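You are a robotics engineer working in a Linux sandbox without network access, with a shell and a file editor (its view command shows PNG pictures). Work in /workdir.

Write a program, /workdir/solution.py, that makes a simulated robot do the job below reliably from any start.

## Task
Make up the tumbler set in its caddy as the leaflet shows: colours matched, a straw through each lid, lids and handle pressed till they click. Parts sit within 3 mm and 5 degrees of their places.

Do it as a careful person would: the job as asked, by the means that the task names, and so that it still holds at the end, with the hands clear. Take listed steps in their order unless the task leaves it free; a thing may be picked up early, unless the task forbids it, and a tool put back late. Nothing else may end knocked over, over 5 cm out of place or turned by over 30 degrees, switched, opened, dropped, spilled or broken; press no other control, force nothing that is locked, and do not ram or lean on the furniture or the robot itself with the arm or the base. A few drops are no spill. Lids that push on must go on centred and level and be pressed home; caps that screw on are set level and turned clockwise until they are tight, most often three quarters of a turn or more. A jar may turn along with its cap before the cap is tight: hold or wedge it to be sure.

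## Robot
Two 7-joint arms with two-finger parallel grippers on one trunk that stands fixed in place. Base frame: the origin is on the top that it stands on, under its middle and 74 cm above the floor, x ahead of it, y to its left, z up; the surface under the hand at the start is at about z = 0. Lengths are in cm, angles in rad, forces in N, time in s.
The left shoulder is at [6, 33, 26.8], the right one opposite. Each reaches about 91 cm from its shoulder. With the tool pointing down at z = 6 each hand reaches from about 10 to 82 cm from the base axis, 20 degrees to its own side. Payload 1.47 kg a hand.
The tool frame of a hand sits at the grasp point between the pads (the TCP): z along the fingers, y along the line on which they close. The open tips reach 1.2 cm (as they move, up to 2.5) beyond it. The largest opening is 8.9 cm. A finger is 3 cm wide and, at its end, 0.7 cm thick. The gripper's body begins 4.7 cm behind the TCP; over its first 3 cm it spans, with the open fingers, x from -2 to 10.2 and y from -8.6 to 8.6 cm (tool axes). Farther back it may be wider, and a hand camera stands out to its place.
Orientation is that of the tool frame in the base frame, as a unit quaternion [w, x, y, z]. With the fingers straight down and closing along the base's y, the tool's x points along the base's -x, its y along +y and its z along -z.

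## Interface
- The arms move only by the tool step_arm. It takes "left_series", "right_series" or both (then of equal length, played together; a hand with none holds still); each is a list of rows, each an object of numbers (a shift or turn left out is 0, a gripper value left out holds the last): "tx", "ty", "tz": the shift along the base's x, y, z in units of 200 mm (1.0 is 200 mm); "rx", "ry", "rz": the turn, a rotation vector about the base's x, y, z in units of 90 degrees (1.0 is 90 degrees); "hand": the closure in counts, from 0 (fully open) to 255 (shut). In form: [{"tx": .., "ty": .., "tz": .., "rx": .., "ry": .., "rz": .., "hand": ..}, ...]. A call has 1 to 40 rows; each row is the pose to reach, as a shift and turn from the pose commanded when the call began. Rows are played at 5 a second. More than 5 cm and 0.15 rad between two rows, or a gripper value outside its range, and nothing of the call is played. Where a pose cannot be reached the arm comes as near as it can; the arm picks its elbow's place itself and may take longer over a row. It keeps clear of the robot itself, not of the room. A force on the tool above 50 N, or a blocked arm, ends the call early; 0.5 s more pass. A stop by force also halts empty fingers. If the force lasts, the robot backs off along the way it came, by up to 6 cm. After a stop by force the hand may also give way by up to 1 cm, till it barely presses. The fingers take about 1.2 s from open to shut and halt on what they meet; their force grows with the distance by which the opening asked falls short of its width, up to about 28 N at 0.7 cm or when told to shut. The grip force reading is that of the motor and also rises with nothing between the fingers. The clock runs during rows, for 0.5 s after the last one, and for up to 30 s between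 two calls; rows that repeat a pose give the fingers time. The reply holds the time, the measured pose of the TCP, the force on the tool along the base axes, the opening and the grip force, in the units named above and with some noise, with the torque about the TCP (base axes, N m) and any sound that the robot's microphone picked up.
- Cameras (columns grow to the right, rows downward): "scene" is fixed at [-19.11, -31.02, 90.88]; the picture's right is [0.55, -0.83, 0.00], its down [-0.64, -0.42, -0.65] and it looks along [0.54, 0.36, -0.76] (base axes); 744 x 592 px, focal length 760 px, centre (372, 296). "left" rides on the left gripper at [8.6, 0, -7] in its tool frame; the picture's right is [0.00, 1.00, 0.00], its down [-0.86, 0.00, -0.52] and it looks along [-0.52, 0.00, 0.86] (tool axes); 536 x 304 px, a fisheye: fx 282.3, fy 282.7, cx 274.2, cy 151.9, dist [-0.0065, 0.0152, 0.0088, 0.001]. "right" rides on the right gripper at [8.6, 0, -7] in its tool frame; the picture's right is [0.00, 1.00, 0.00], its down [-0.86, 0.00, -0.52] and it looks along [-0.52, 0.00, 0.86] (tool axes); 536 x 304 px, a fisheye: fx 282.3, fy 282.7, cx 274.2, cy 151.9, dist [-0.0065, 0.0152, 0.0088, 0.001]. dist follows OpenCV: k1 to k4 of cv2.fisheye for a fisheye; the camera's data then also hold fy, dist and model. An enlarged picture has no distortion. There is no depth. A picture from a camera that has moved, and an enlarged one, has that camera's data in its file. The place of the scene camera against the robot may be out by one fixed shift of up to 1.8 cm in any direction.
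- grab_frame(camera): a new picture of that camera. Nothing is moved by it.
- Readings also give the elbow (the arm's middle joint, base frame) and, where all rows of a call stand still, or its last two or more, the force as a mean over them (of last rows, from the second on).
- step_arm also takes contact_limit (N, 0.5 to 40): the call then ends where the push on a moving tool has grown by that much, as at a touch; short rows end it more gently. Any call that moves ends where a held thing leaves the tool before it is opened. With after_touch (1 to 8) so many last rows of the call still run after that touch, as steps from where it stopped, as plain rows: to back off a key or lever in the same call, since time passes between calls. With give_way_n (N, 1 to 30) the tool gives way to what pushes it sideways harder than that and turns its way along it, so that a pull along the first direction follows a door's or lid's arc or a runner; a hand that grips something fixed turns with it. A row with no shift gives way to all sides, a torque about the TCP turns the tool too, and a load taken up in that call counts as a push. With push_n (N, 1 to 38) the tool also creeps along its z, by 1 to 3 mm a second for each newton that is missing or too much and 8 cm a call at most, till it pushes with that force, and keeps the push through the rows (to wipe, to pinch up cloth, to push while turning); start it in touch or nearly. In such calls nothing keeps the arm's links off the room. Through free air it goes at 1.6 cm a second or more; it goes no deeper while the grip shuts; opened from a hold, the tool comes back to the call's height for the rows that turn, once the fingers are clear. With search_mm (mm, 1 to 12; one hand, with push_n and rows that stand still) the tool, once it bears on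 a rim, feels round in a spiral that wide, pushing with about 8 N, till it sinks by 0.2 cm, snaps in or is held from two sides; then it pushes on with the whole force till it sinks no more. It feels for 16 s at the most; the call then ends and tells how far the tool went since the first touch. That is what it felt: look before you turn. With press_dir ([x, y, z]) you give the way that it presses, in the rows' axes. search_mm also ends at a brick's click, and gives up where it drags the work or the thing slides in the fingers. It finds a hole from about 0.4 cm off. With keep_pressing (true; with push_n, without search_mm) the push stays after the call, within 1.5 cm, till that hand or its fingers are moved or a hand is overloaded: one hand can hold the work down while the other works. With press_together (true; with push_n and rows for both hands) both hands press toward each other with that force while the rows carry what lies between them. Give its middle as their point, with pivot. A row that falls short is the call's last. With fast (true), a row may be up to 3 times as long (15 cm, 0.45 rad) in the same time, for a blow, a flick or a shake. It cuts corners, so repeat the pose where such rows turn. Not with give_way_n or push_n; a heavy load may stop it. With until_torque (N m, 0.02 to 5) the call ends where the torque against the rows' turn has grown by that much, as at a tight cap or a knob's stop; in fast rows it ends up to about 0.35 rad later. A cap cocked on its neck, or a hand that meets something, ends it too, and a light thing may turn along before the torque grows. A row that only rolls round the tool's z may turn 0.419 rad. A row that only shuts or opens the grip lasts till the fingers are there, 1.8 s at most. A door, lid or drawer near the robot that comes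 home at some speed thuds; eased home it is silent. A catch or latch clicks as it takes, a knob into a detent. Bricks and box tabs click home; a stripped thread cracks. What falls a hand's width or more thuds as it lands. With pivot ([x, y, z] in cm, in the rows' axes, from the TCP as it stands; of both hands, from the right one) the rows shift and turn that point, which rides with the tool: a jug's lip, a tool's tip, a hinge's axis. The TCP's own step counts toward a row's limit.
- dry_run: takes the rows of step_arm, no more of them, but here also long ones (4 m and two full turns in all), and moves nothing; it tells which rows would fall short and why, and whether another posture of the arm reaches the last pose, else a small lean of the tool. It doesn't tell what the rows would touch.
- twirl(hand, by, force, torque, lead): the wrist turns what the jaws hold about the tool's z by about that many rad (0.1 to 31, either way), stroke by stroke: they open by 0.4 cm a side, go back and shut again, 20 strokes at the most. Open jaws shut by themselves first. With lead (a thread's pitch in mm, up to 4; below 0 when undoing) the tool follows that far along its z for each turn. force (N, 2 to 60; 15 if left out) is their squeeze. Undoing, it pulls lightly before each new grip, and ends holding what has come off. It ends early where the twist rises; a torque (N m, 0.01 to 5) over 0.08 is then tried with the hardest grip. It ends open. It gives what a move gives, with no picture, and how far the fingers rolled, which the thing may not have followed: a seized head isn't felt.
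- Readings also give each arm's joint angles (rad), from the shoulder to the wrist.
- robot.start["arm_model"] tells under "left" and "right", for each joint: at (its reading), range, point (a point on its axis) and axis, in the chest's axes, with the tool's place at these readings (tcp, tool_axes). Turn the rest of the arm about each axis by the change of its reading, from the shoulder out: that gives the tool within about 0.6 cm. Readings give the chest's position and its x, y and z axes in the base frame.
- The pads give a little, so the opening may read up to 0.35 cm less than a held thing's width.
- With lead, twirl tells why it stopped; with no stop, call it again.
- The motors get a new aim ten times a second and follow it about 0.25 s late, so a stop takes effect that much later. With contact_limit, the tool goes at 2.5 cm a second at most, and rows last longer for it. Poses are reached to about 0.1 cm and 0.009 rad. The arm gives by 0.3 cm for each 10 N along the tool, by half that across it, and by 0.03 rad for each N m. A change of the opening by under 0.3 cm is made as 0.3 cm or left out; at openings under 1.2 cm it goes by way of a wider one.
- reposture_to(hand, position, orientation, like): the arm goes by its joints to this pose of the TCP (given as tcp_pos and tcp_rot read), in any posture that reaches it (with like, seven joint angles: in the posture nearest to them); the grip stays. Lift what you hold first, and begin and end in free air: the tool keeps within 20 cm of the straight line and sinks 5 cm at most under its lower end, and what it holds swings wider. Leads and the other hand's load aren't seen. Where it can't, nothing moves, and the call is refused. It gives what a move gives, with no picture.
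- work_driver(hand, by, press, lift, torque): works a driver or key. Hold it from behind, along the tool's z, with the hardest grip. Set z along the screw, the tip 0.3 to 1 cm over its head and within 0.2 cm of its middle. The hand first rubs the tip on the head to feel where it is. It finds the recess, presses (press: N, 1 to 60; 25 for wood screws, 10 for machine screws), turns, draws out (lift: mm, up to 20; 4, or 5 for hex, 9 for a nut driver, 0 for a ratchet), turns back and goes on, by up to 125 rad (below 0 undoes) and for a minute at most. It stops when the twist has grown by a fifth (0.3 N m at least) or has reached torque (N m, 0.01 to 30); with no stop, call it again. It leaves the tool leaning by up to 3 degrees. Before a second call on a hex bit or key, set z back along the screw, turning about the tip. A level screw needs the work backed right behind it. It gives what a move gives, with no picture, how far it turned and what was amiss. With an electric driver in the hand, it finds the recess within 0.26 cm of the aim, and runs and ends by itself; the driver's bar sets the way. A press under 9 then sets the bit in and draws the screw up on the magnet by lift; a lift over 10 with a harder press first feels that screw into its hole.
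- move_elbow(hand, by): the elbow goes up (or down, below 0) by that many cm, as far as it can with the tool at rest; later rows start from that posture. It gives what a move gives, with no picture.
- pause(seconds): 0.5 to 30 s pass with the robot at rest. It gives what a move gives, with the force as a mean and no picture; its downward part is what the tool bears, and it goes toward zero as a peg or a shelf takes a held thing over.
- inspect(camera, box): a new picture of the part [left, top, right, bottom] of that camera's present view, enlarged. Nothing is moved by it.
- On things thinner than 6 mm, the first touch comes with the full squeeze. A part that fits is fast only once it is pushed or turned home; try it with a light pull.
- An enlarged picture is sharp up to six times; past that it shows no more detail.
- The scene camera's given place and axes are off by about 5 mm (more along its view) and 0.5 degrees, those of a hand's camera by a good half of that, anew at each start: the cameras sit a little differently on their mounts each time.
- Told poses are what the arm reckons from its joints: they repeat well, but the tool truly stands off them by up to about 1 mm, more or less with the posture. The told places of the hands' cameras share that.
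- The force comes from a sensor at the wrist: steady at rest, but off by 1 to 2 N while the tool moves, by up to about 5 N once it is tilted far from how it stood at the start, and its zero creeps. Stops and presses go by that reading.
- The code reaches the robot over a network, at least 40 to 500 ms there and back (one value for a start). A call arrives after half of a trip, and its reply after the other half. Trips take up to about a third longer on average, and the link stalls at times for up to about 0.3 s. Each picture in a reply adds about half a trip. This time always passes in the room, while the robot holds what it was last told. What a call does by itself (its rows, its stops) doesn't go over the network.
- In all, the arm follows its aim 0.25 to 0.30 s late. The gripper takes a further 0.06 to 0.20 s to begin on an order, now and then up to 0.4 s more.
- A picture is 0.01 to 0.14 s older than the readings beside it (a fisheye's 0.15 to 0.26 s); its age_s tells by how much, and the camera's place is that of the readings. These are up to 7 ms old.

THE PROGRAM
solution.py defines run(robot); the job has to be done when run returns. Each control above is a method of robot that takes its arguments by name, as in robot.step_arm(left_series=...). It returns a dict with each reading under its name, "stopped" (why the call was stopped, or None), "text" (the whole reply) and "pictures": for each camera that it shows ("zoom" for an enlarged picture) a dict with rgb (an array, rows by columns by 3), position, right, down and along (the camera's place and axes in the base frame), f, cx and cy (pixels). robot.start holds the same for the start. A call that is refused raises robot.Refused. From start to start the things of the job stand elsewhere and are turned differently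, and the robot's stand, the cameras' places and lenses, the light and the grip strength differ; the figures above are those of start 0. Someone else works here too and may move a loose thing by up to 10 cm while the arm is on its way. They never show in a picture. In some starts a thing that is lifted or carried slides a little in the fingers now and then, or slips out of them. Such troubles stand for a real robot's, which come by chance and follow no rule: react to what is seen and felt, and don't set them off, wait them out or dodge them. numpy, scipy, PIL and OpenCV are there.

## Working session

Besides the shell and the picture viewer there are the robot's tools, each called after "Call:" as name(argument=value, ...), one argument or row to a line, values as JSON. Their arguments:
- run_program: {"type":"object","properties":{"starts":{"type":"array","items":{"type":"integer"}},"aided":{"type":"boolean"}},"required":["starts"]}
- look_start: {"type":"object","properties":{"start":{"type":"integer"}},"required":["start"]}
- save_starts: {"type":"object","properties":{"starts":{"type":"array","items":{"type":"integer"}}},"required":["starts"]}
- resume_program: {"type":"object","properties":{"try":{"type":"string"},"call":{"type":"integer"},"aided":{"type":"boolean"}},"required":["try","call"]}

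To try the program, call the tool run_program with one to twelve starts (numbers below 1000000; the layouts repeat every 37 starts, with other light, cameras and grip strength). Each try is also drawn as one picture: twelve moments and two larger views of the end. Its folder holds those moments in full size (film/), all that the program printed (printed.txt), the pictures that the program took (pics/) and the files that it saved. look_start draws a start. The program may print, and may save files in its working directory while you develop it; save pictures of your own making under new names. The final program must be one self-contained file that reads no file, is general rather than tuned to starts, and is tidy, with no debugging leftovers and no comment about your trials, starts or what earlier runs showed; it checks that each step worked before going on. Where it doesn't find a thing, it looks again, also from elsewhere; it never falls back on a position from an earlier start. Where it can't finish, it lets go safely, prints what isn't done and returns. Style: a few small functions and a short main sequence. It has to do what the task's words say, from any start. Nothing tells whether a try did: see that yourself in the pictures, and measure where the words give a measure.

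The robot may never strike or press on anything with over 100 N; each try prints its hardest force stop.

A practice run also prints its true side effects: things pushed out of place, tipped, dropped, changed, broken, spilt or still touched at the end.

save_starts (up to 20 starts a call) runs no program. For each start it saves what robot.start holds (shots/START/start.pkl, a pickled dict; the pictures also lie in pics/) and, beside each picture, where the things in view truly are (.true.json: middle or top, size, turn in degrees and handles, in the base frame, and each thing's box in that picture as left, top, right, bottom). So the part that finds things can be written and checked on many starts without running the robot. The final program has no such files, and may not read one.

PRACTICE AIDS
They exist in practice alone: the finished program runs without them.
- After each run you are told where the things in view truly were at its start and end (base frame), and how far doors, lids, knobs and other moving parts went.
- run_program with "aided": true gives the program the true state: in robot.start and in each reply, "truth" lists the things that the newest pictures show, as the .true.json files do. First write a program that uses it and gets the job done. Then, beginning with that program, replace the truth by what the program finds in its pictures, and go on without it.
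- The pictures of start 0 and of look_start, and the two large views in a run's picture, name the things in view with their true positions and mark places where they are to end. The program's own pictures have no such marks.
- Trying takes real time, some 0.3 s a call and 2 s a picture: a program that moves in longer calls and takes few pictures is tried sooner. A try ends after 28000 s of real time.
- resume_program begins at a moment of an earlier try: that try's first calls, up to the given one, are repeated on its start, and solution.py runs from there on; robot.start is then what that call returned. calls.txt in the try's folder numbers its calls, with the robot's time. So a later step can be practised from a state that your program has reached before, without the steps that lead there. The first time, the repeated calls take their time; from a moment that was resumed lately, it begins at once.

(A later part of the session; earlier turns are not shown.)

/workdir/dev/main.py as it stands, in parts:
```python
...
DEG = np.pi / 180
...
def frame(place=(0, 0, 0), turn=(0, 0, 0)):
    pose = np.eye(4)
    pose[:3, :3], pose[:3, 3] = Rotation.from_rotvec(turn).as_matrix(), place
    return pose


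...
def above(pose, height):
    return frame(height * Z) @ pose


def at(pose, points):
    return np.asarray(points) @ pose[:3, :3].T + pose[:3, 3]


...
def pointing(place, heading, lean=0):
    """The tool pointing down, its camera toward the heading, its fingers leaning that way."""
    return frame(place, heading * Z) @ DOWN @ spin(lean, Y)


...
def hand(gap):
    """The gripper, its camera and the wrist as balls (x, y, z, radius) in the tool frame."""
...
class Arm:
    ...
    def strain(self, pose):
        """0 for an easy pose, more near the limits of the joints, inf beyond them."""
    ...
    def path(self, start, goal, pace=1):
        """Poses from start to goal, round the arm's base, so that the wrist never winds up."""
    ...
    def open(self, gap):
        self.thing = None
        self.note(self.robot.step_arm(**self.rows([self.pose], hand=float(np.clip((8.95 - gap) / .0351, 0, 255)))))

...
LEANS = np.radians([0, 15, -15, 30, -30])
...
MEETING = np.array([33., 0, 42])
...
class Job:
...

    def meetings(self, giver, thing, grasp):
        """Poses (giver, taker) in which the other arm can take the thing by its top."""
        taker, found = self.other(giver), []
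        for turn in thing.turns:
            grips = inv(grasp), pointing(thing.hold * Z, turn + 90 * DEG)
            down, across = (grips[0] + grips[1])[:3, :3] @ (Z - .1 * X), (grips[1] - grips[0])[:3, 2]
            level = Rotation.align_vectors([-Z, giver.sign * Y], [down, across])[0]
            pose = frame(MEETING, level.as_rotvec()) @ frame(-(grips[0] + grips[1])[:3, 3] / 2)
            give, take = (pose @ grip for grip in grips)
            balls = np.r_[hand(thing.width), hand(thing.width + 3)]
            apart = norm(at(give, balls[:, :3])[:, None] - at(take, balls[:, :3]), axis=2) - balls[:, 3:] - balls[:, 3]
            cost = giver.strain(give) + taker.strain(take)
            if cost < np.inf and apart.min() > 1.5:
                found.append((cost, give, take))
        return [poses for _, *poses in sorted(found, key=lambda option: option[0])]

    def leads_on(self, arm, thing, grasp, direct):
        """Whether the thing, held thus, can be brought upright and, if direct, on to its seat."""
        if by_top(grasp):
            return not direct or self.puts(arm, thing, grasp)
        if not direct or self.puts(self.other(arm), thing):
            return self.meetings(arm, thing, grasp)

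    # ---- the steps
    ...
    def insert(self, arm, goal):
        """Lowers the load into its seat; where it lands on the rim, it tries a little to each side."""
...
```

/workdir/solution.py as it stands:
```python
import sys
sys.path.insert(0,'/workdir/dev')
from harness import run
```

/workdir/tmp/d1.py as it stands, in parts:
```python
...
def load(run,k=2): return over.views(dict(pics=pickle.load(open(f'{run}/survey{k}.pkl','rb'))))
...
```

```bash
cd /workdir && cp dev/main_043.py solution.py && grep -v "costs\|foot\|scores\|fallen" runs/045_start1028/log.txt | cut -c1-175 | sed -n 1,150p
```

```text
   0     0 survey
  29    62   fit#1 locate_caddy q0.25 d[-0.23  0.04  0.  ] t[0.  0.  1.4] -> [38.1  -0.79  0.  ]
  29    62 calibrate right
  34    75 reposture right [0.665, -0.162, 0.03, 1.778, 0.007, 1.525, 2.175]
  43    87   fit#2 locate_caddy q0.81 d[ 0.09 -0.16  0.  ] t[0. 0. 0.] -> [37.92 -0.84  0.  ]
  43    87     mount [-0.01 -0.06  0.41] [ 0.07  0.01 -0.11]
  43    87 calibrate left
  57   117 reposture left [0.929, 0.284, 0.038, 1.243, -0.016, 1.62, -0.632]
  60   121   fit#3 locate_caddy q0.90 d[0.07 0.17 0.  ] t[ 0.  0. -0.] -> [38.07 -0.95  0.  ]
  60   121     mount [0.34 0.34 0.  ] [ 0.11 -0.16 -0.05]
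  60   121   fit#4 seek q0.51 d[-0.01 -0.35 -0.06] t[-0.2  0.1  0.1] -> [ 40.14 -17.53   0.81]
  60   121   fit#5 seek q0.28 d[-0.57  0.81 -0.33] t[ 3.   0.5 -0.5] -> [ 37.66 -19.5    7.62]
  60   121   fit#6 seek q0.20 d[0.75 0.2  0.31] t[ 2.4 -4.4  0.4] -> [ 52.8  -15.58   0.11]
  60   121     pt:(45.0,30.5) gt:(30.0,29.0) bt:(34.5,41.5) pl:(20.0,32.0) gl:(18.0,-16.5) bl:(14.0,-3.0) ps:(32.0,-23.5) gs:(32.5,-28.5) bs:(31.5,-18.5) hh:(40.1,-17.5 ax[ 0.
  60   121 pick pink tumbler
  65   138   fit#7 pick q0.92 d[0.21 0.11 0.  ] t[0. 0. 0.] -> [45.21 30.61  0.  ]
  67   144     touch left False [45.26 30.57 11.05] roll -56 tilt [-0.06  0.1   0.  ] gap 6.69 F [0.5 0.  0.2] j [ 0.4 -0.1 -0.3]
  68   144   fit#8 pick q0.88 d[-0.01  0.    0.  ] t[0. 0. 0.] -> [45.2  30.61  0.  ]
  69   147     seize left None [45.23 30.56 11.03] roll -56 tilt [-0.06  0.1   0.  ] gap 4.96 F [0.3 0.1 0.5] j [ 0.4 -0.1 -0.3]
  71   150 place left
  74   153   fit#9 place q0.91 d[-0.02  0.01  0.  ] t[ 0.  0. -0.] -> [36.72 -6.57  0.  ]
  75   153   fit#10 regard q0.78 d[ 0.01 -0.07 -0.22] t[ 0.  -0.5  0. ] -> [35.14 -4.22 31.02]
  78   168     touch left True [36.76 -6.66 11.63] roll -6 tilt [-0.09 -0.31  0.  ] gap 4.96 F [0.1 0.5 0.9] j [0.7 0.2 0.2]
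  81   171   fit#11 confirm q0.75 d[0.05 0.   0.  ] t[ 0.  0. -0.] -> [36.71 -6.61  0.6 ]
  81   171 pick green tumbler
  87   183   fit#12 pick q0.92 d[-0.06 -0.35  0.  ] t[0. 0. 0.] -> [29.94 28.65  0.  ]
  89   189     touch left False [29.92 28.69 11.04] roll -5 tilt [-0.37  0.18  0.  ] gap 6.69 F [0.3 0.2 0.4] j [ 0.3 -0.7 -0.1]
  90   189   fit#13 pick q0.85 d[ 0.03 -0.01  0.  ] t[0. 0. 0.] -> [29.97 28.65  0.  ]
  91   192     seize left None [29.94 28.68 11.06] roll -5 tilt [-0.37  0.18 -0.  ] gap 4.85 F [ 0.3 -0.1  0.8] j [ 0.3 -0.7 -0.1]
  93   195 heard: thud
  93   195 STOP stopped in row 6 (left hand): the held thing left the tool; the commanded pose is now the measured one
  93   195     slip at [29.95 28.65 31.93]
Trouble: the green tumbler slipped out of the fingers
  97   200 survey
 124   259   fit#14 locate_caddy q0.32 d[-0.07 -0.04  0.  ] t[0.  0.  1.5] -> [37.98 -0.92  0.  ]
 124   259   fit#15 seek q0.47 d[-0.18 -0.33 -0.05] t[0.  0.9 0.6] -> [ 40.17 -17.54   0.98]
 124   259   fit#16 seek q0.21 d[-0.24  0.5  -0.32] t[ 2.  -0.1 -0.5] -> [ 37.34 -19.57   7.31]
 124   259   fit#17 seek q0.21 d[-0.43 -0.14 -0.22] t[0.6 1.1 0.1] -> [53.57  6.64  0.6 ]
 124   259   fit#18 seek q0.13 d[ 0.48 -0.04 -0.41] t[-4.8  2.  -0.2] -> [41.27 20.88  0.57]
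 124   259   fit#19 seek q0.66 d[ 0.24 -0.25 -0.17] t[ 1.6 -1.7 -0. ] -> [33.22 26.38  2.21]
 124   259   fit#20 seek q0.48 d[2.51 1.08 0.24] t[ 3.1 -9.7  0.2] -> [33.18 26.15  3.2 ]
 124   259   fit#21 seek q0.08 d[-0.23  0.25 -0.35] t[ 0.9 -0.3  0. ] -> [57.8  46.92  2.59]
 124   259     gt:(33.2,26.4 ax[ 0.82 -0.57  0.03]) bt:(35.0,41.5) pl:(20.5,32.0) gl:(18.0,-16.5) bl:(14.5,-3.0) ps:(32.0,-23.5) gs:(31.5,-18.5) bs:(32.5,-28.5) hh:(40.2,-17.5
 124   259 pick green tumbler
 130   288   fit#22 pick q0.87 d[-0.03 -0.03 -0.01] t[ 0.1 -1.7 -0. ] -> [33.2  26.36  2.24]
 132   294     touch left False [37.28 23.46  3.38] roll -18 tilt [-0.22 -0.07  0.  ] gap 6.55 F [0.5 0.1 0.6] j [ 1.  -0.  -0.7]
 133   294   fit#23 pick q0.92 d[-0.03  0.02  0.16] t[0. 1. 0.] -> [33.34 26.29  2.28]
 134   297     seize left None [37.28 23.47  3.39] roll -18 tilt [-0.22 -0.07 -0.  ] gap 4.81 F [0.6 0.  0.6] j [ 1.  -0.  -0.7]
 136   301 hand_over left
 138   304 heard: thud
 138   304 STOP stopped in row 14 (left hand): the held thing left the tool; the commanded pose is now the measured one
 138   304     slip at [33.91  3.81 39.16]
Trouble: the green tumbler slipped out of the fingers
 142   309 survey
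 152   331 reposture left [0.527, 0.075, -0.026, 1.21, -0.005, 1.861, -1.066]
 170   371   fit#24 locate_caddy q0.31 d[-0.18  0.46  0.  ] t[0.  0.  1.4] -> [37.99 -0.95  0.  ]
 170   371   fit#25 seek q0.58 d[-0.25 -0.33  0.04] t[0.1 1.9 0.6] -> [ 40.19 -17.63   1.05]
 170   371   fit#26 seek q0.26 d[-1.33  0.56 -0.3 ] t[ 2.1  2.7 -0.1] -> [ 37.56 -19.86   8.34]
 170   371   fit#27 seek q0.22 d[-0.31 -0.26  0.45] t[4.3 1.  0.1] -> [53.67  7.05  0.58]
 170   371   fit#28 seek q0.53 d[ 0.25 -0.23  0.5 ] t[-0.3 -2.8 -0. ] -> [10.03 25.71  2.2 ]
 170   371   fit#29 seek q0.42 d[ 0.17  0.92 -0.09] t[ 2.7  3.7 -0.1] -> [ 5.08 14.66  5.54]
 170   371   fit#30 seek q0.55 d[ 0.4   1.38 -1.03] t[ 7.1 -5.   0.4] -> [ 9.68 25.39  2.05]
 170   371     gt:(10.0,25.7 ax[-0.54 -0.84  0.05]) bt:(34.5,41.5) pl:(20.0,32.0) gl:(18.0,-16.5) bl:(14.5,-3.0) ps:(32.5,-28.5) gs:(31.5,-18.5) bs:(32.0,-23.5) hh:(40.2,-17.6
 170   371 pick green tumbler
 172   386 dry (r30 az75 z40 roll1 t-0,0) (r12 az-81 z30 roll-39 t-20,15) (r12 az-81 z4 roll-39 t-20,15) left hand would fall short: row 8, 9, 10 (row 8: the arm would meet th
 173   386 dry (r30 az75 z40 roll1 t-0,0) (r12 az-82 z30 roll-41 t-20,0) (r12 az-82 z4 roll-41 t-20,0) left hand would fall short: row 8, 9, 10 (row 8: the arm would meet the 
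 179   404   fit#31 pick q0.95 d[-0.13 -0.08  0.15] t[ 1.4 -0.   0. ] -> [ 9.89 25.63  2.34]
 181   410     touch left False [ 6.94 20.29  4.04] roll 146 tilt [ 20.09 -15.09  -0.  ] gap 6.59 F [0.4 0.  0.7] j [ 0.9 -0.5  0.6]
 182   410   fit#32 pick q0.85 d[ 0.06 -0.09 -0.06] t[-0.2  0.3 -0. ] -> [ 9.85 25.73  2.28]
 183   413     seize left None [ 6.9  20.28  4.04] roll 146 tilt [ 19.7  -14.81  -0.  ] gap 4.85 F [-0.3 -2.6  0.6] j [ 0.9 -0.5  0.6]
 185   416 hand_over left
 185   416 set_down left
 189   434     touch left True [34.98 19.91  5.37] roll 24 tilt [ 0.   -0.23  0.  ] gap 4.85 F [ 0.2  0.3 -0.9] j [ 1.  -0.2 -0.7]
Trouble: the green tumbler cannot be passed on
 194   440 survey
 206   465 reposture left [1.578, 0.0, -1.154, 1.3, -0.002, 1.841, -1.148]
 224   505   fit#33 locate_caddy q0.34 d[-0.19  0.46  0.  ] t[0.  0.  1.3] -> [38.   -0.94  0.  ]
 224   505   fit#34 seek q0.55 d[-0.29 -0.33 -0.03] t[-0.   1.   0.3] -> [ 40.17 -17.55   1.09]
 224   505   fit#35 seek q0.26 d[-0.91  0.96 -0.31] t[ 3.3  1.6 -0.3] -> [ 37.84 -19.55   7.94]
 224   505   fit#36 seek q0.17 d[-0.1  -0.06 -0.2 ] t[0.4 0.  0.4] -> [53.89  6.66  0.68]
 224   505   fit#37 seek q0.22 d[ 0.03 -0.12 -0.11] t[ 1.4  0.4 -0. ] -> [ 55.05 -10.39   0.89]
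 224   505   fit#38 seek q0.61 d[-0.03  0.1   0.53] t[1.2 1.2 0. ] -> [40.47 20.4   2.48]
 224   505   fit#39 seek q0.54 d[ 0.43 -0.38 12.61] t[  0.4 167.4  13.6] -> [40.48 20.51  2.  ]
 224   505   fit#40 seek q0.12 d[0.18 0.2  0.98] t[1.5 0.5 0. ] -> [59.5  43.88  2.53]
 224   505     gt:(40.5,20.4 ax[-1.    0.02 -0.02]) bt:(35.0,41.5) pl:(20.0,32.0) gl:(18.0,-17.0) bl:(14.5,-3.0) ps:(32.0,-23.5) gs:(31.5,-18.5) bs:(32.5,-28.5) hh:(40.2,-17.6
 224   505 pick green tumbler
 230   532   fit#41 pick q0.94 d[-0.22 -0.06 -0.26] t[-0.5 -1.9 -0. ] -> [40.73 20.46  2.71]
 232   538     touch left False [35.53 20.56  3.38] roll 22 tilt [  0.04 -14.93   0.  ] gap 6.55 F [0.1 0.5 0. ] j [ 1.  -0.1 -0.8]
 233   538   fit#42 pick q0.84 d[ 0.26 -0.01 -0.01] t[-0.  -0.6  0. ] -> [40.74 20.47  2.45]
 234   541     seize left None [35.52 20.56  3.38] roll 22 tilt [  0.02 -15.06  -0.  ] gap 4.71 F [0.  0.8 0.2] j [ 1.  -0.1 -0.8]
 236   545 hand_over left
 236   545 set_down left
 240   561     touch left True [35.13 19.95  4.39] roll 24 tilt [-0.   -0.11  0.  ] gap 4.67 F [ 0.1  0.8 -0.7] j [ 1.4 -0.2 -1. ]
Trouble: the green tumbler cannot be passed on
 245   567 survey
 257   593 reposture left [0.682, 0.009, -0.195, 1.225, -0.005, 1.904, -1.093]
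 275   633   fit#43 locate_caddy q0.32 d[-0.04 -0.04  0.  ] t[0.  0.  1.5] -> [37.97 -0.95  0.  ]
 275   633   fit#44 seek q0.53 d[-0.17 -0.33 -0.02] t[-0.   0.7 -0.1] -> [ 40.18 -17.57   0.97]
 275   633   fit#45 seek q0.27 d[-0.46  0.91 -0.37] t[ 3.3  0.2 -0.5] -> [ 37.71 -19.4    7.54]
 275   633   fit#46 seek q0.18 d[-0.28 -0.02  0.18] t[-1.8  1.  -0. ] -> [ 53.02 -15.87   1.11]
 275   633   fit#47 seek q0.60 d[0.09 0.1  0.47] t[ 1.3 -0.4 -0. ] -> [40.03 19.88  2.36]
 275   633   fit#48 seek q0.57 d[ 0.35 -0.52 12.16] t[  1.  165.8  15. ] -> [40.01 19.91  2.2 ]
 275   633   fit#49 seek q0.08 d[ 0.32 -0.21  1.01] t[1.4 0.6 0.1] -> [59.38 33.38  2.4 ]
 275   633     gt:(40.0,19.9 ax[-1.   -0.03  0.01]) bt:(34.5,41.5) pl:(20.0,32.0) gl:(18.0,-16.5) bl:(14.5,-3.0) ps:(32.5,-28.5) gs:(32.0,-23.5) bs:(31.5,-18.5) hh:(40.2,-17.6
 275   633 pick green tumbler
 281   658   fit#50 pick q0.91 d[-0.19  0.08 -0.2 ] t[ 0. -1. -0.] -> [40.24 19.81  2.55]
 283   664     touch left False [33.82 19.17  3.69] roll 28 tilt [20.04  0.06  0.  ] gap 6.59 F [-0.1  0.2  0.5] j [0.5 0.  0.1]
 284   664   fit#51 pick q0.85 d[ 0.15 -0.03  0.04] t[0.  0.1 0. ] -> [40.19 19.83  2.4 ]
 285   667     seize left None [33.83 19.16  3.72] roll 28 tilt [19.92  0.06 -0.  ] gap 4.88 F [0.1 0.3 0.6] j [0.5 0.  0.1]
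 287   671 hand_over left
 293   683   fit#52 hand_over q0.82 d[-0.02 -0.38  0.23] t[-1.5  1.8  0. ] -> [33.19  5.74 35.52]
 296   690     seize right None [32.99 -2.41 42.95] roll -41 tilt [46.78 -7.19  0.  ] gap 4.96 F [ 0.7 -1.4 -0.6] j [ 1.2 -0.7 -0.5]
 300   699 place right
 303   703   fit#53 place q0.93 d[-0.01  0.13  0.  ] t[ 0.  0. -0.] -> [43.49  0.82  0.  ]
 304   703   fit#54 regard q0.72 d[ 0.16  0.06 -0.03] t[-0.  -0.1  0. ] -> [42.13 -1.85 30.91]
 307   719     touch right True [43.34  0.72 11.76] roll 19 tilt [ 0.04  0.51 -0.  ] gap 4.96 F [ 0.1 -1.2  0.1] j [ 1.4  0.3 -0.7]
 310   722   fit#55 confirm q0.72 d[0.08 0.26 0.  ] t[ 0.  0. -0.] -> [43.5   1.09  0.6 ]
 310   722 pick blue tumbler
 318   742   fit#56 pick q0.92 d[ 0.37 -0.07  0.  ] t[0. 0. 0.] -> [34.87 41.43  0.  ]
 320   748     touch left False [34.88 41.38 11.01] roll -1 tilt [-0.05 -0.34  0.  ] gap 6.69 F [-0.1  0.4  0.4] j [ 0.5 -0.5 -0.8]
 321   748   fit#57 pick q0.90 d[-0.03  0.03  0.  ] t[0. 0. 0.] -> [34.84 41.46  0.  ]
 322   751     seize left None [34.88 41.39 11.03] roll -1 tilt [-0.16 -0.33 -0.  ] gap 4.81 F [-0.3  0.5  0.5] j [ 0.5 -0.5 -0.8]
 324   754 place left
 327   758   fit#58 place q0.80 d[-0.02 -0.07  0.  ] t[0. 0. 0.] -> [33.82  3.09  0.  ]
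 328   758   fit#59 regard q0.76 d[-0.03 -0.07  0.44] t[-0.  -0.1 -0. ] -> [31.7   4.99 30.44]
 331   771     touch left True [33.77  3.03 13.65] roll 4 tilt [-0.03 -0.87  0.  ] gap 4.81 F [-0.4  0.4 -1. ] j [ 1.  -0.1 -0.2]
 333   776     touch left True [33.96  2.78 12.08] roll 4 tilt [-0.23 -0.34  0.  ] gap 4.81 F [-0.7  0.7  0.8] j [ 1.  -0.  -0.2]
 336   778   fit#60 confirm q0.77 d[-0.33  0.16  0.  ] t[0. 0. 0.] -> [33.96  2.74  0.6 ]
 336   778 pick pink lid
 342   794   fit#61 pick q1.00 d[0.36 0.14 0.  ] t[0. 0. 0.] -> [20.36 32.14  0.  ]
 344   801     touch left False [20.42 32.12  2.74] roll 3 tilt [-0.13 30.16 -0.  ] gap 7.64 F [-0.1  0.4  0.3] j [ 0.7 -0.2 -0.7]
 345   801   fit#62 pick q0.95 d[-0.04  0.01  0.  ] t[0. 0. 0.] -> [20.31 32.15  0.  ]
 346   803     seize left None [20.41 32.11  2.75] roll 3 tilt [ 0.29 29.55 -0.  ] gap 5.87 F [-0.2  0.6  0.5] j [ 0.7 -0.2 -0.7]
 348   807 place left
 351   812   fit#63 place q0.79 d[0.11 0.4  0.  ] t[ 0.  0. -0.] -> [36.99 -6.79  0.6 ]
 352   812   fit#64 regard q0.84 d[-0.05 -0.09 -0.05] t[ 0.  -0.1 -0. ] -> [ 34.46 -16.5   29.01]
 355   824     touch left True [37.18 -6.83 14.98] roll 68 tilt [ 0.14 29.82  0.  ] gap 5.87 F [-0.4  1.4  1. ] j [ 0.7  0.4 -0. ]
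 358   828   fit#65 confirm q0.92 d[0.05 0.03 0.  ] t[ 0.  0. -0.] -> [37.01 -6.84 12.1 ]
 358   828 press pink lid
 363   835   fit#66 confirm q0.86 d[0.01 0.06 0.  ] t[ 0.  0. -0.] -> [37.04 -6.81 12.1 ]
 366   846     touch left True [37.08 -6.91 16.25] roll -7 tilt [ 0.21 -0.14  0.  ] gap 2.56 F [-0.4  0.8  0.6] j [0.8 0.2 0.1]
 372   852 heard: snap
 372   852     click at [37.08 -6.97 16.1 ] F [-2.7  2.4 18.1]
 373   853 pick green lid
 382   879   fit#67 pick q0.87 d[0.14 0.07 0.  ] t[0. 0. 0.] -> [ 18.14 -16.43   0.  ]
 384   885     touch right False [ 18.14 -16.4    2.64] roll 6 tilt [ 0.3  15.23 -0.  ] gap 7.6 F [ 0.2 -1.4 -0.5] j [ 1.2 -0.2 -0.2]
 385   885   fit#68 pick q0.90 d[-0.02 -0.    0.  ] t[0. 0. 0.] -> [ 18.11 -16.43   0.  ]
 386   888     seize right None [ 18.16 -16.38   2.68] roll 6 tilt [ 0.3  15.23 -0.  ] gap 5.87 F [ 0.1 -1.6  0. ] j [ 1.2 -0.2 -0.2]
 388   892 place right
 391   895   fit#69 place q0.64 d[-0.03 -0.25  0.  ] t[ 0.  0. -0.] -> [43.54  0.84  0.6 ]
```

```bash
cd /workdir && grep -v "costs\|foot\|scores\|fallen" runs/045_start1028/log.txt | cut -c1-110 | sed -n '150,$p' | grep "fit\|pick\|place\|press" | cut -c1-95 | head -60
cat > tmp/meet.py <<'E'
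import sys,pickle,glob,numpy as np
sys.path.insert(0,'/workdir/dev'); import main as M
from main import *
np.set_printoptions(precision=2,suppress=True)
class R: start=pickle.load(open(sorted(glob.glob('/workdir/shots/*/start.pkl'))[0],'rb'))
job=Job(R); giver=job.arms[0]; taker=job.arms[1]
def best(thing,grasp):
    out=[]
    for turn in thing.turns:
        grips = inv(grasp), pointing(thing.hold * Z, turn + 90 * DEG)
        down, across = (grips[0] + grips[1])[:3, :3] @ (Z - .1 * X), (grips[1] - grips[0])[:3, 2]
        level = Rotation.align_vectors([-Z, giver.sign * Y], [down, across])[0]
        pose = frame(MEETING, level.as_rotvec()) @ frame(-(grips[0] + grips[1])[:3, 3] / 2)
        give, take = (pose @ grip for grip in grips)
        balls = np.r_[hand(thing.width), hand(thing.width + 3)]
        apart = norm(at(give, balls[:, :3])[:, None] - at(take, balls[:, :3]), axis=2) - balls[:, 3:] - balls[:, 3]
        if giver.strain(give) + taker.strain(take)<np.inf: out.append(apart.min())
    return max(out,default=-9)
for th,r in ((job.tumblers[1],2.45),(job.handle,.8),(job.straws[0],.4)):
    th.pose=frame((40,20,r),90*DEG*Y); print(th.name)
    for flip in (0,np.pi):
        for lean in LEANS:
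            print(' flip %.0f lean %3.0f'%(flip,lean/DEG),np.array([best(th,inv(above(pointing(at(th.pose,s*th.top*Z),flip,lean),1 if r>1 else 1.9))@th.pose) for s in (.1,.2,.3,.4,.42,.5,.6)]))
E
python3 tmp/meet.py
```

```text
 391   895   fit#69 place q0.64 d[-0.03 -0.25  0.  ] t[ 0.  0. -0.] -> [43.54  0.84  0.6 ]
 391   895   fit#70 place q0.74 d[-0.35 -0.03  0.11] t[-0.2  1.7 -0. ] -> [43.21  0.72  0.71]
 392   895   fit#71 regard q0.92 d[0.17 0.03 0.1 ] t[-0.  -1.7  0. ] -> [49.25 -2.13 28.86]
 398   910   fit#72 confirm q0.80 d[-0.05 -0.05  0.  ] t[ 0.  0. -0.] -> [43.5   0.78 12.1 ]
 398   910 press green lid
 403   918   fit#73 confirm q0.87 d[-0.07 -0.09  0.  ] t[ 0.  0. -0.] -> [43.5   0.73 12.1 ]
 412   935 pick blue lid
 418   950   fit#74 pick q0.93 d[-0.3   0.29  0.  ] t[0. 0. 0.] -> [14.2  -2.71  0.  ]
 421   956   fit#75 pick q0.95 d[-0.01  0.04  0.  ] t[0. 0. 0.] -> [14.18 -2.68  0.  ]
 424   963 place right
 427   965   fit#76 place q0.77 d[ 0.2  -0.02  0.  ] t[0. 0. 0.] -> [33.82  2.9   0.6 ]
 428   965   fit#77 regard q0.96 d[ 0.13  0.04 -0.05] t[-0.  -0.1 -0. ] -> [30.39 -0.69 29.01]
 434   980   fit#78 confirm q0.83 d[0.08 0.09 0.  ] t[0. 0. 0.] -> [33.71  2.89 12.1 ]
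 434   980 press blue lid
 439   986   fit#79 confirm q0.86 d[0.05 0.07 0.  ] t[0. 0. 0.] -> [33.74  2.88 12.1 ]
 449  1004 pick pink straw
 455  1013   fit#80 pick q0.69 d[-0.04  0.19  0.  ] t[0. 0. 0.] -> [ 32.46 -28.31   0.6 ]
 458  1019   fit#81 pick q0.61 d[-0.01 -0.04  0.  ] t[0. 0. 0.] -> [ 32.45 -28.35   0.6 ]
 461  1025 place right
 464  1028   fit#82 place q0.70 d[-0.1  -0.08  0.  ] t[ 0.  0. -0.] -> [36.99 -6.69 12.1 ]
 465  1028   fit#83 regard q0.70 d[-0.07  0.06  0.06] t[-0.  -0.1  0. ] -> [33.54 -8.97 36.45]
 473  1050   fit#84 confirm q0.42 d[-0.09 -0.01  0.  ] t[ 0.  0. -0.] -> [36.99 -6.6   1.25]
 473  1050 pick green straw
 479  1058   fit#85 pick q0.68 d[0.01 0.14 0.  ] t[0. 0. 0.] -> [ 32.01 -23.36   0.6 ]
 482  1064   fit#86 pick q0.64 d[-0.01 -0.02  0.  ] t[0. 0. 0.] -> [ 32.01 -23.38   0.6 ]
 485  1070 place right
 488  1073   fit#87 place q0.98 d[ 0.09 -0.03  0.  ] t[ 0.  0. -0.] -> [43.6   0.73 12.1 ]
 489  1073   fit#88 regard q0.83 d[-0.1   0.04  0.11] t[ 0.   0.1 -0. ] -> [39.96 -1.38 36.37]
 497  1096   fit#89 confirm q0.46 d[0.06 0.08 0.  ] t[ 0.  0. -0.] -> [43.63  0.83  1.25]
 497  1096 pick blue straw
 503  1104   fit#90 pick q0.62 d[0.12 0.1  0.  ] t[0. 0. 0.] -> [ 31.62 -18.4    0.6 ]
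 506  1110   fit#91 pick q0.60 d[ 0.01 -0.01  0.  ] t[0. 0. 0.] -> [ 31.63 -18.41   0.6 ]
 509  1115 place right
 512  1118   fit#92 place q0.96 d[-0.02 -0.03  0.  ] t[0. 0. 0.] -> [33.77  2.89 12.1 ]
 513  1118   fit#93 regard q0.67 d[-0.02  0.04  0.09] t[ 0.  0. -0.] -> [30.88  0.05 36.41]
 521  1141   fit#94 confirm q0.45 d[ 0.04 -0.08  0.  ] t[0. 0. 0.] -> [33.79  2.98  1.25]
 521  1141 pick handle
 527  1157   fit#95 pick q0.79 d[0.26 0.01 0.05] t[ 0.2  0.3 -0. ] -> [ 40.2  -17.61   0.71]
 530  1163   fit#96 pick q0.93 d[ 0.07 -0.   -0.  ] t[0.1 0.1 0. ] -> [ 40.2  -17.61   0.63]
 540  1184   fit#97 hand_over q0.66 d[-0.11  0.01 -0.2 ] t[-0.1 -0.8  0.6] -> [ 33.78 -10.19  3
 547  1202 place left
 550  1205   fit#98 locate_caddy q0.42 d[0.12 0.27 0.  ] t[0.  0.  1.4] -> [38.21 -1.13  0.  ]
 551  1205   fit#99 place q0.81 d[-0.03  0.04  0.  ] t[ 0.  0. -0.] -> [38.25 -1.1   0.  ]
 552  1205   fit#100 regard q0.86 d[-0.06 -0.07 -0.03] t[-0.  -0.2  0. ] -> [36.67 -0.66 41.82]
 559  1224   fit#101 confirm q0.57 d[ 0.03 -0.03  0.  ] t[ 0.  0. -0.] -> [38.22 -1.13  0.6 ]
 559  1224 press handle
 566  1242   fit#102 confirm q0.69 d[-0.01 -0.06  0.  ] t[ 0.  0. -0.] -> [38.19 -1.08  0.6 ]
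green tumbler
 flip 0 lean   0 [ 5.07  4.55  3.32  2.15  1.9   0.95 -0.16]
 flip 0 lean  15 [5.63 4.39 3.28 2.34 2.11 1.37 0.92]
 flip 0 lean -15 [ 2.78  2.66  2.16  1.48  1.35  0.86 -0.36]
 flip 0 lean  30 [5.95 5.12 4.12 3.13 2.93 2.22 1.56]
 flip 0 lean -30 [ 0.61  0.47 -0.43 -1.19 -1.32 -1.76 -2.52]
 flip 3 lean   0 [5.99 4.87 3.79 2.81 2.62 1.97 1.38]
 flip 3 lean  15 [5.17 4.01 2.9  1.87 1.68 1.12 0.71]
 flip 3 lean -15 [6.38 5.26 4.16 3.14 2.95 2.26 1.64]
 flip 3 lean  30 [ 4.08  3.42  2.3   1.26  1.08  0.44 -0.25]
 flip 3 lean -30 [6.2  5.12 4.12 3.13 2.93 2.22 1.56]
handle
 flip 0 lean   0 [8.09 6.41 5.02 4.09 3.93 2.97 2.11]
 flip 0 lean  15 [11.19  9.49  8.    6.81  6.62  5.85  3.55]
 flip 0 lean -15 [ 5.16  3.36  1.95  1.09  0.93 -0.09 -0.78]
 flip 0 lean  30 [14.22 12.39 10.08  7.78  7.31  5.47  3.16]
 flip 0 lean -30 [ 2.96  0.83 -0.99 -1.89 -2.04 -2.89 -2.8 ]
 flip 3 lean   0 [15.08 12.79 10.5   8.23  7.78  5.98  3.77]
 flip 3 lean  15 [12.3  10.56  8.99  7.3   6.96  5.43  3.22]
 flip 3 lean -15 [15.07 12.76 10.45  8.15  7.69  5.85  3.55]
 flip 3 lean  30 [9.19 7.53 6.11 5.03 4.87 3.85 2.74]
 flip 3 lean -30 [14.7  12.39 10.08  7.78  7.31  5.47  3.16]
pink straw
 flip 0 lean   0 [6.44 5.85 5.56 5.36 5.01 3.62 1.95]
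 flip 0 lean  15 [9.31 8.52 6.82 5.08 4.73 3.34 1.6 ]
 flip 0 lean -15 [3.42 3.04 2.87 2.63 2.58 2.59 1.97]
 flip 0 lean  30 [9.98 8.24 6.49 4.76 4.41 3.02 1.32]
 flip 0 lean -30 [ 0.36  0.15  0.08 -0.15 -0.14  0.21 -0.58]
 flip 3 lean   0 [10.52  8.84  7.09  5.36  5.01  3.62  1.96]
 flip 3 lean  15 [9.88 8.27 6.62 5.01 4.7  3.5  1.97]
 flip 3 lean -15 [10.32  8.57  6.83  5.08  4.73  3.34  1.6 ]
 flip 3 lean  30 [7.47 6.59 5.57 4.47 4.15 2.93 1.53]
 flip 3 lean -30 [9.98 8.24 6.49 4.76 4.41 3.02 1.32]
```

```bash
cd /workdir && python3 - <<'E'
s=open('dev/main.py').read()
for old,new in (
 ('''    def meetings(self, giver, thing, grasp):
        """Poses (giver, taker) in which the other arm can take the thing by its top."""''',
  '''    def meetings(self, giver, thing, grasp, room=1.5):
        """Poses (giver, taker), with this room between the hands, in which the other can take the thing by its top."""'''),
 ('apart.min() > 1.5:','apart.min() > room:'),
 ('''            return self.meetings(arm, thing, grasp)
''','''            return self.meetings(arm, thing, grasp, room=1.9)
''')):
    assert s.count(old)==1,old
    s=s.replace(old,new)
open('dev/main.py','w').write(s)
E
cp dev/main.py dev/main_046.py && cp dev/main.py solution.py && python3 -c "import solution" && awk 'length>120' solution.py; diff solution.py dev/main_043.py
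```

```text
285,286d284
<         red, _, blue = np.moveaxis(picture['rgb'], -1, 0)
<         v = np.where((blue > 245) & (red < 235), np.minimum(v, 2 * u), v)      # glare turns blue to cyan
833,834c831,832
<     def meetings(self, giver, thing, grasp, room=1.5):
<         """Poses (giver, taker), with this room between the hands, in which the other can take the thing by its top."""
---
>     def meetings(self, giver, thing, grasp):
>         """Poses (giver, taker) in which the other arm can take the thing by its top."""
845c843
<             if cost < np.inf and apart.min() > room:
---
>             if cost < np.inf and apart.min() > 1.5:
854c852
<             return self.meetings(arm, thing, grasp, room=1.9)
---
>             return self.meetings(arm, thing, grasp)
```

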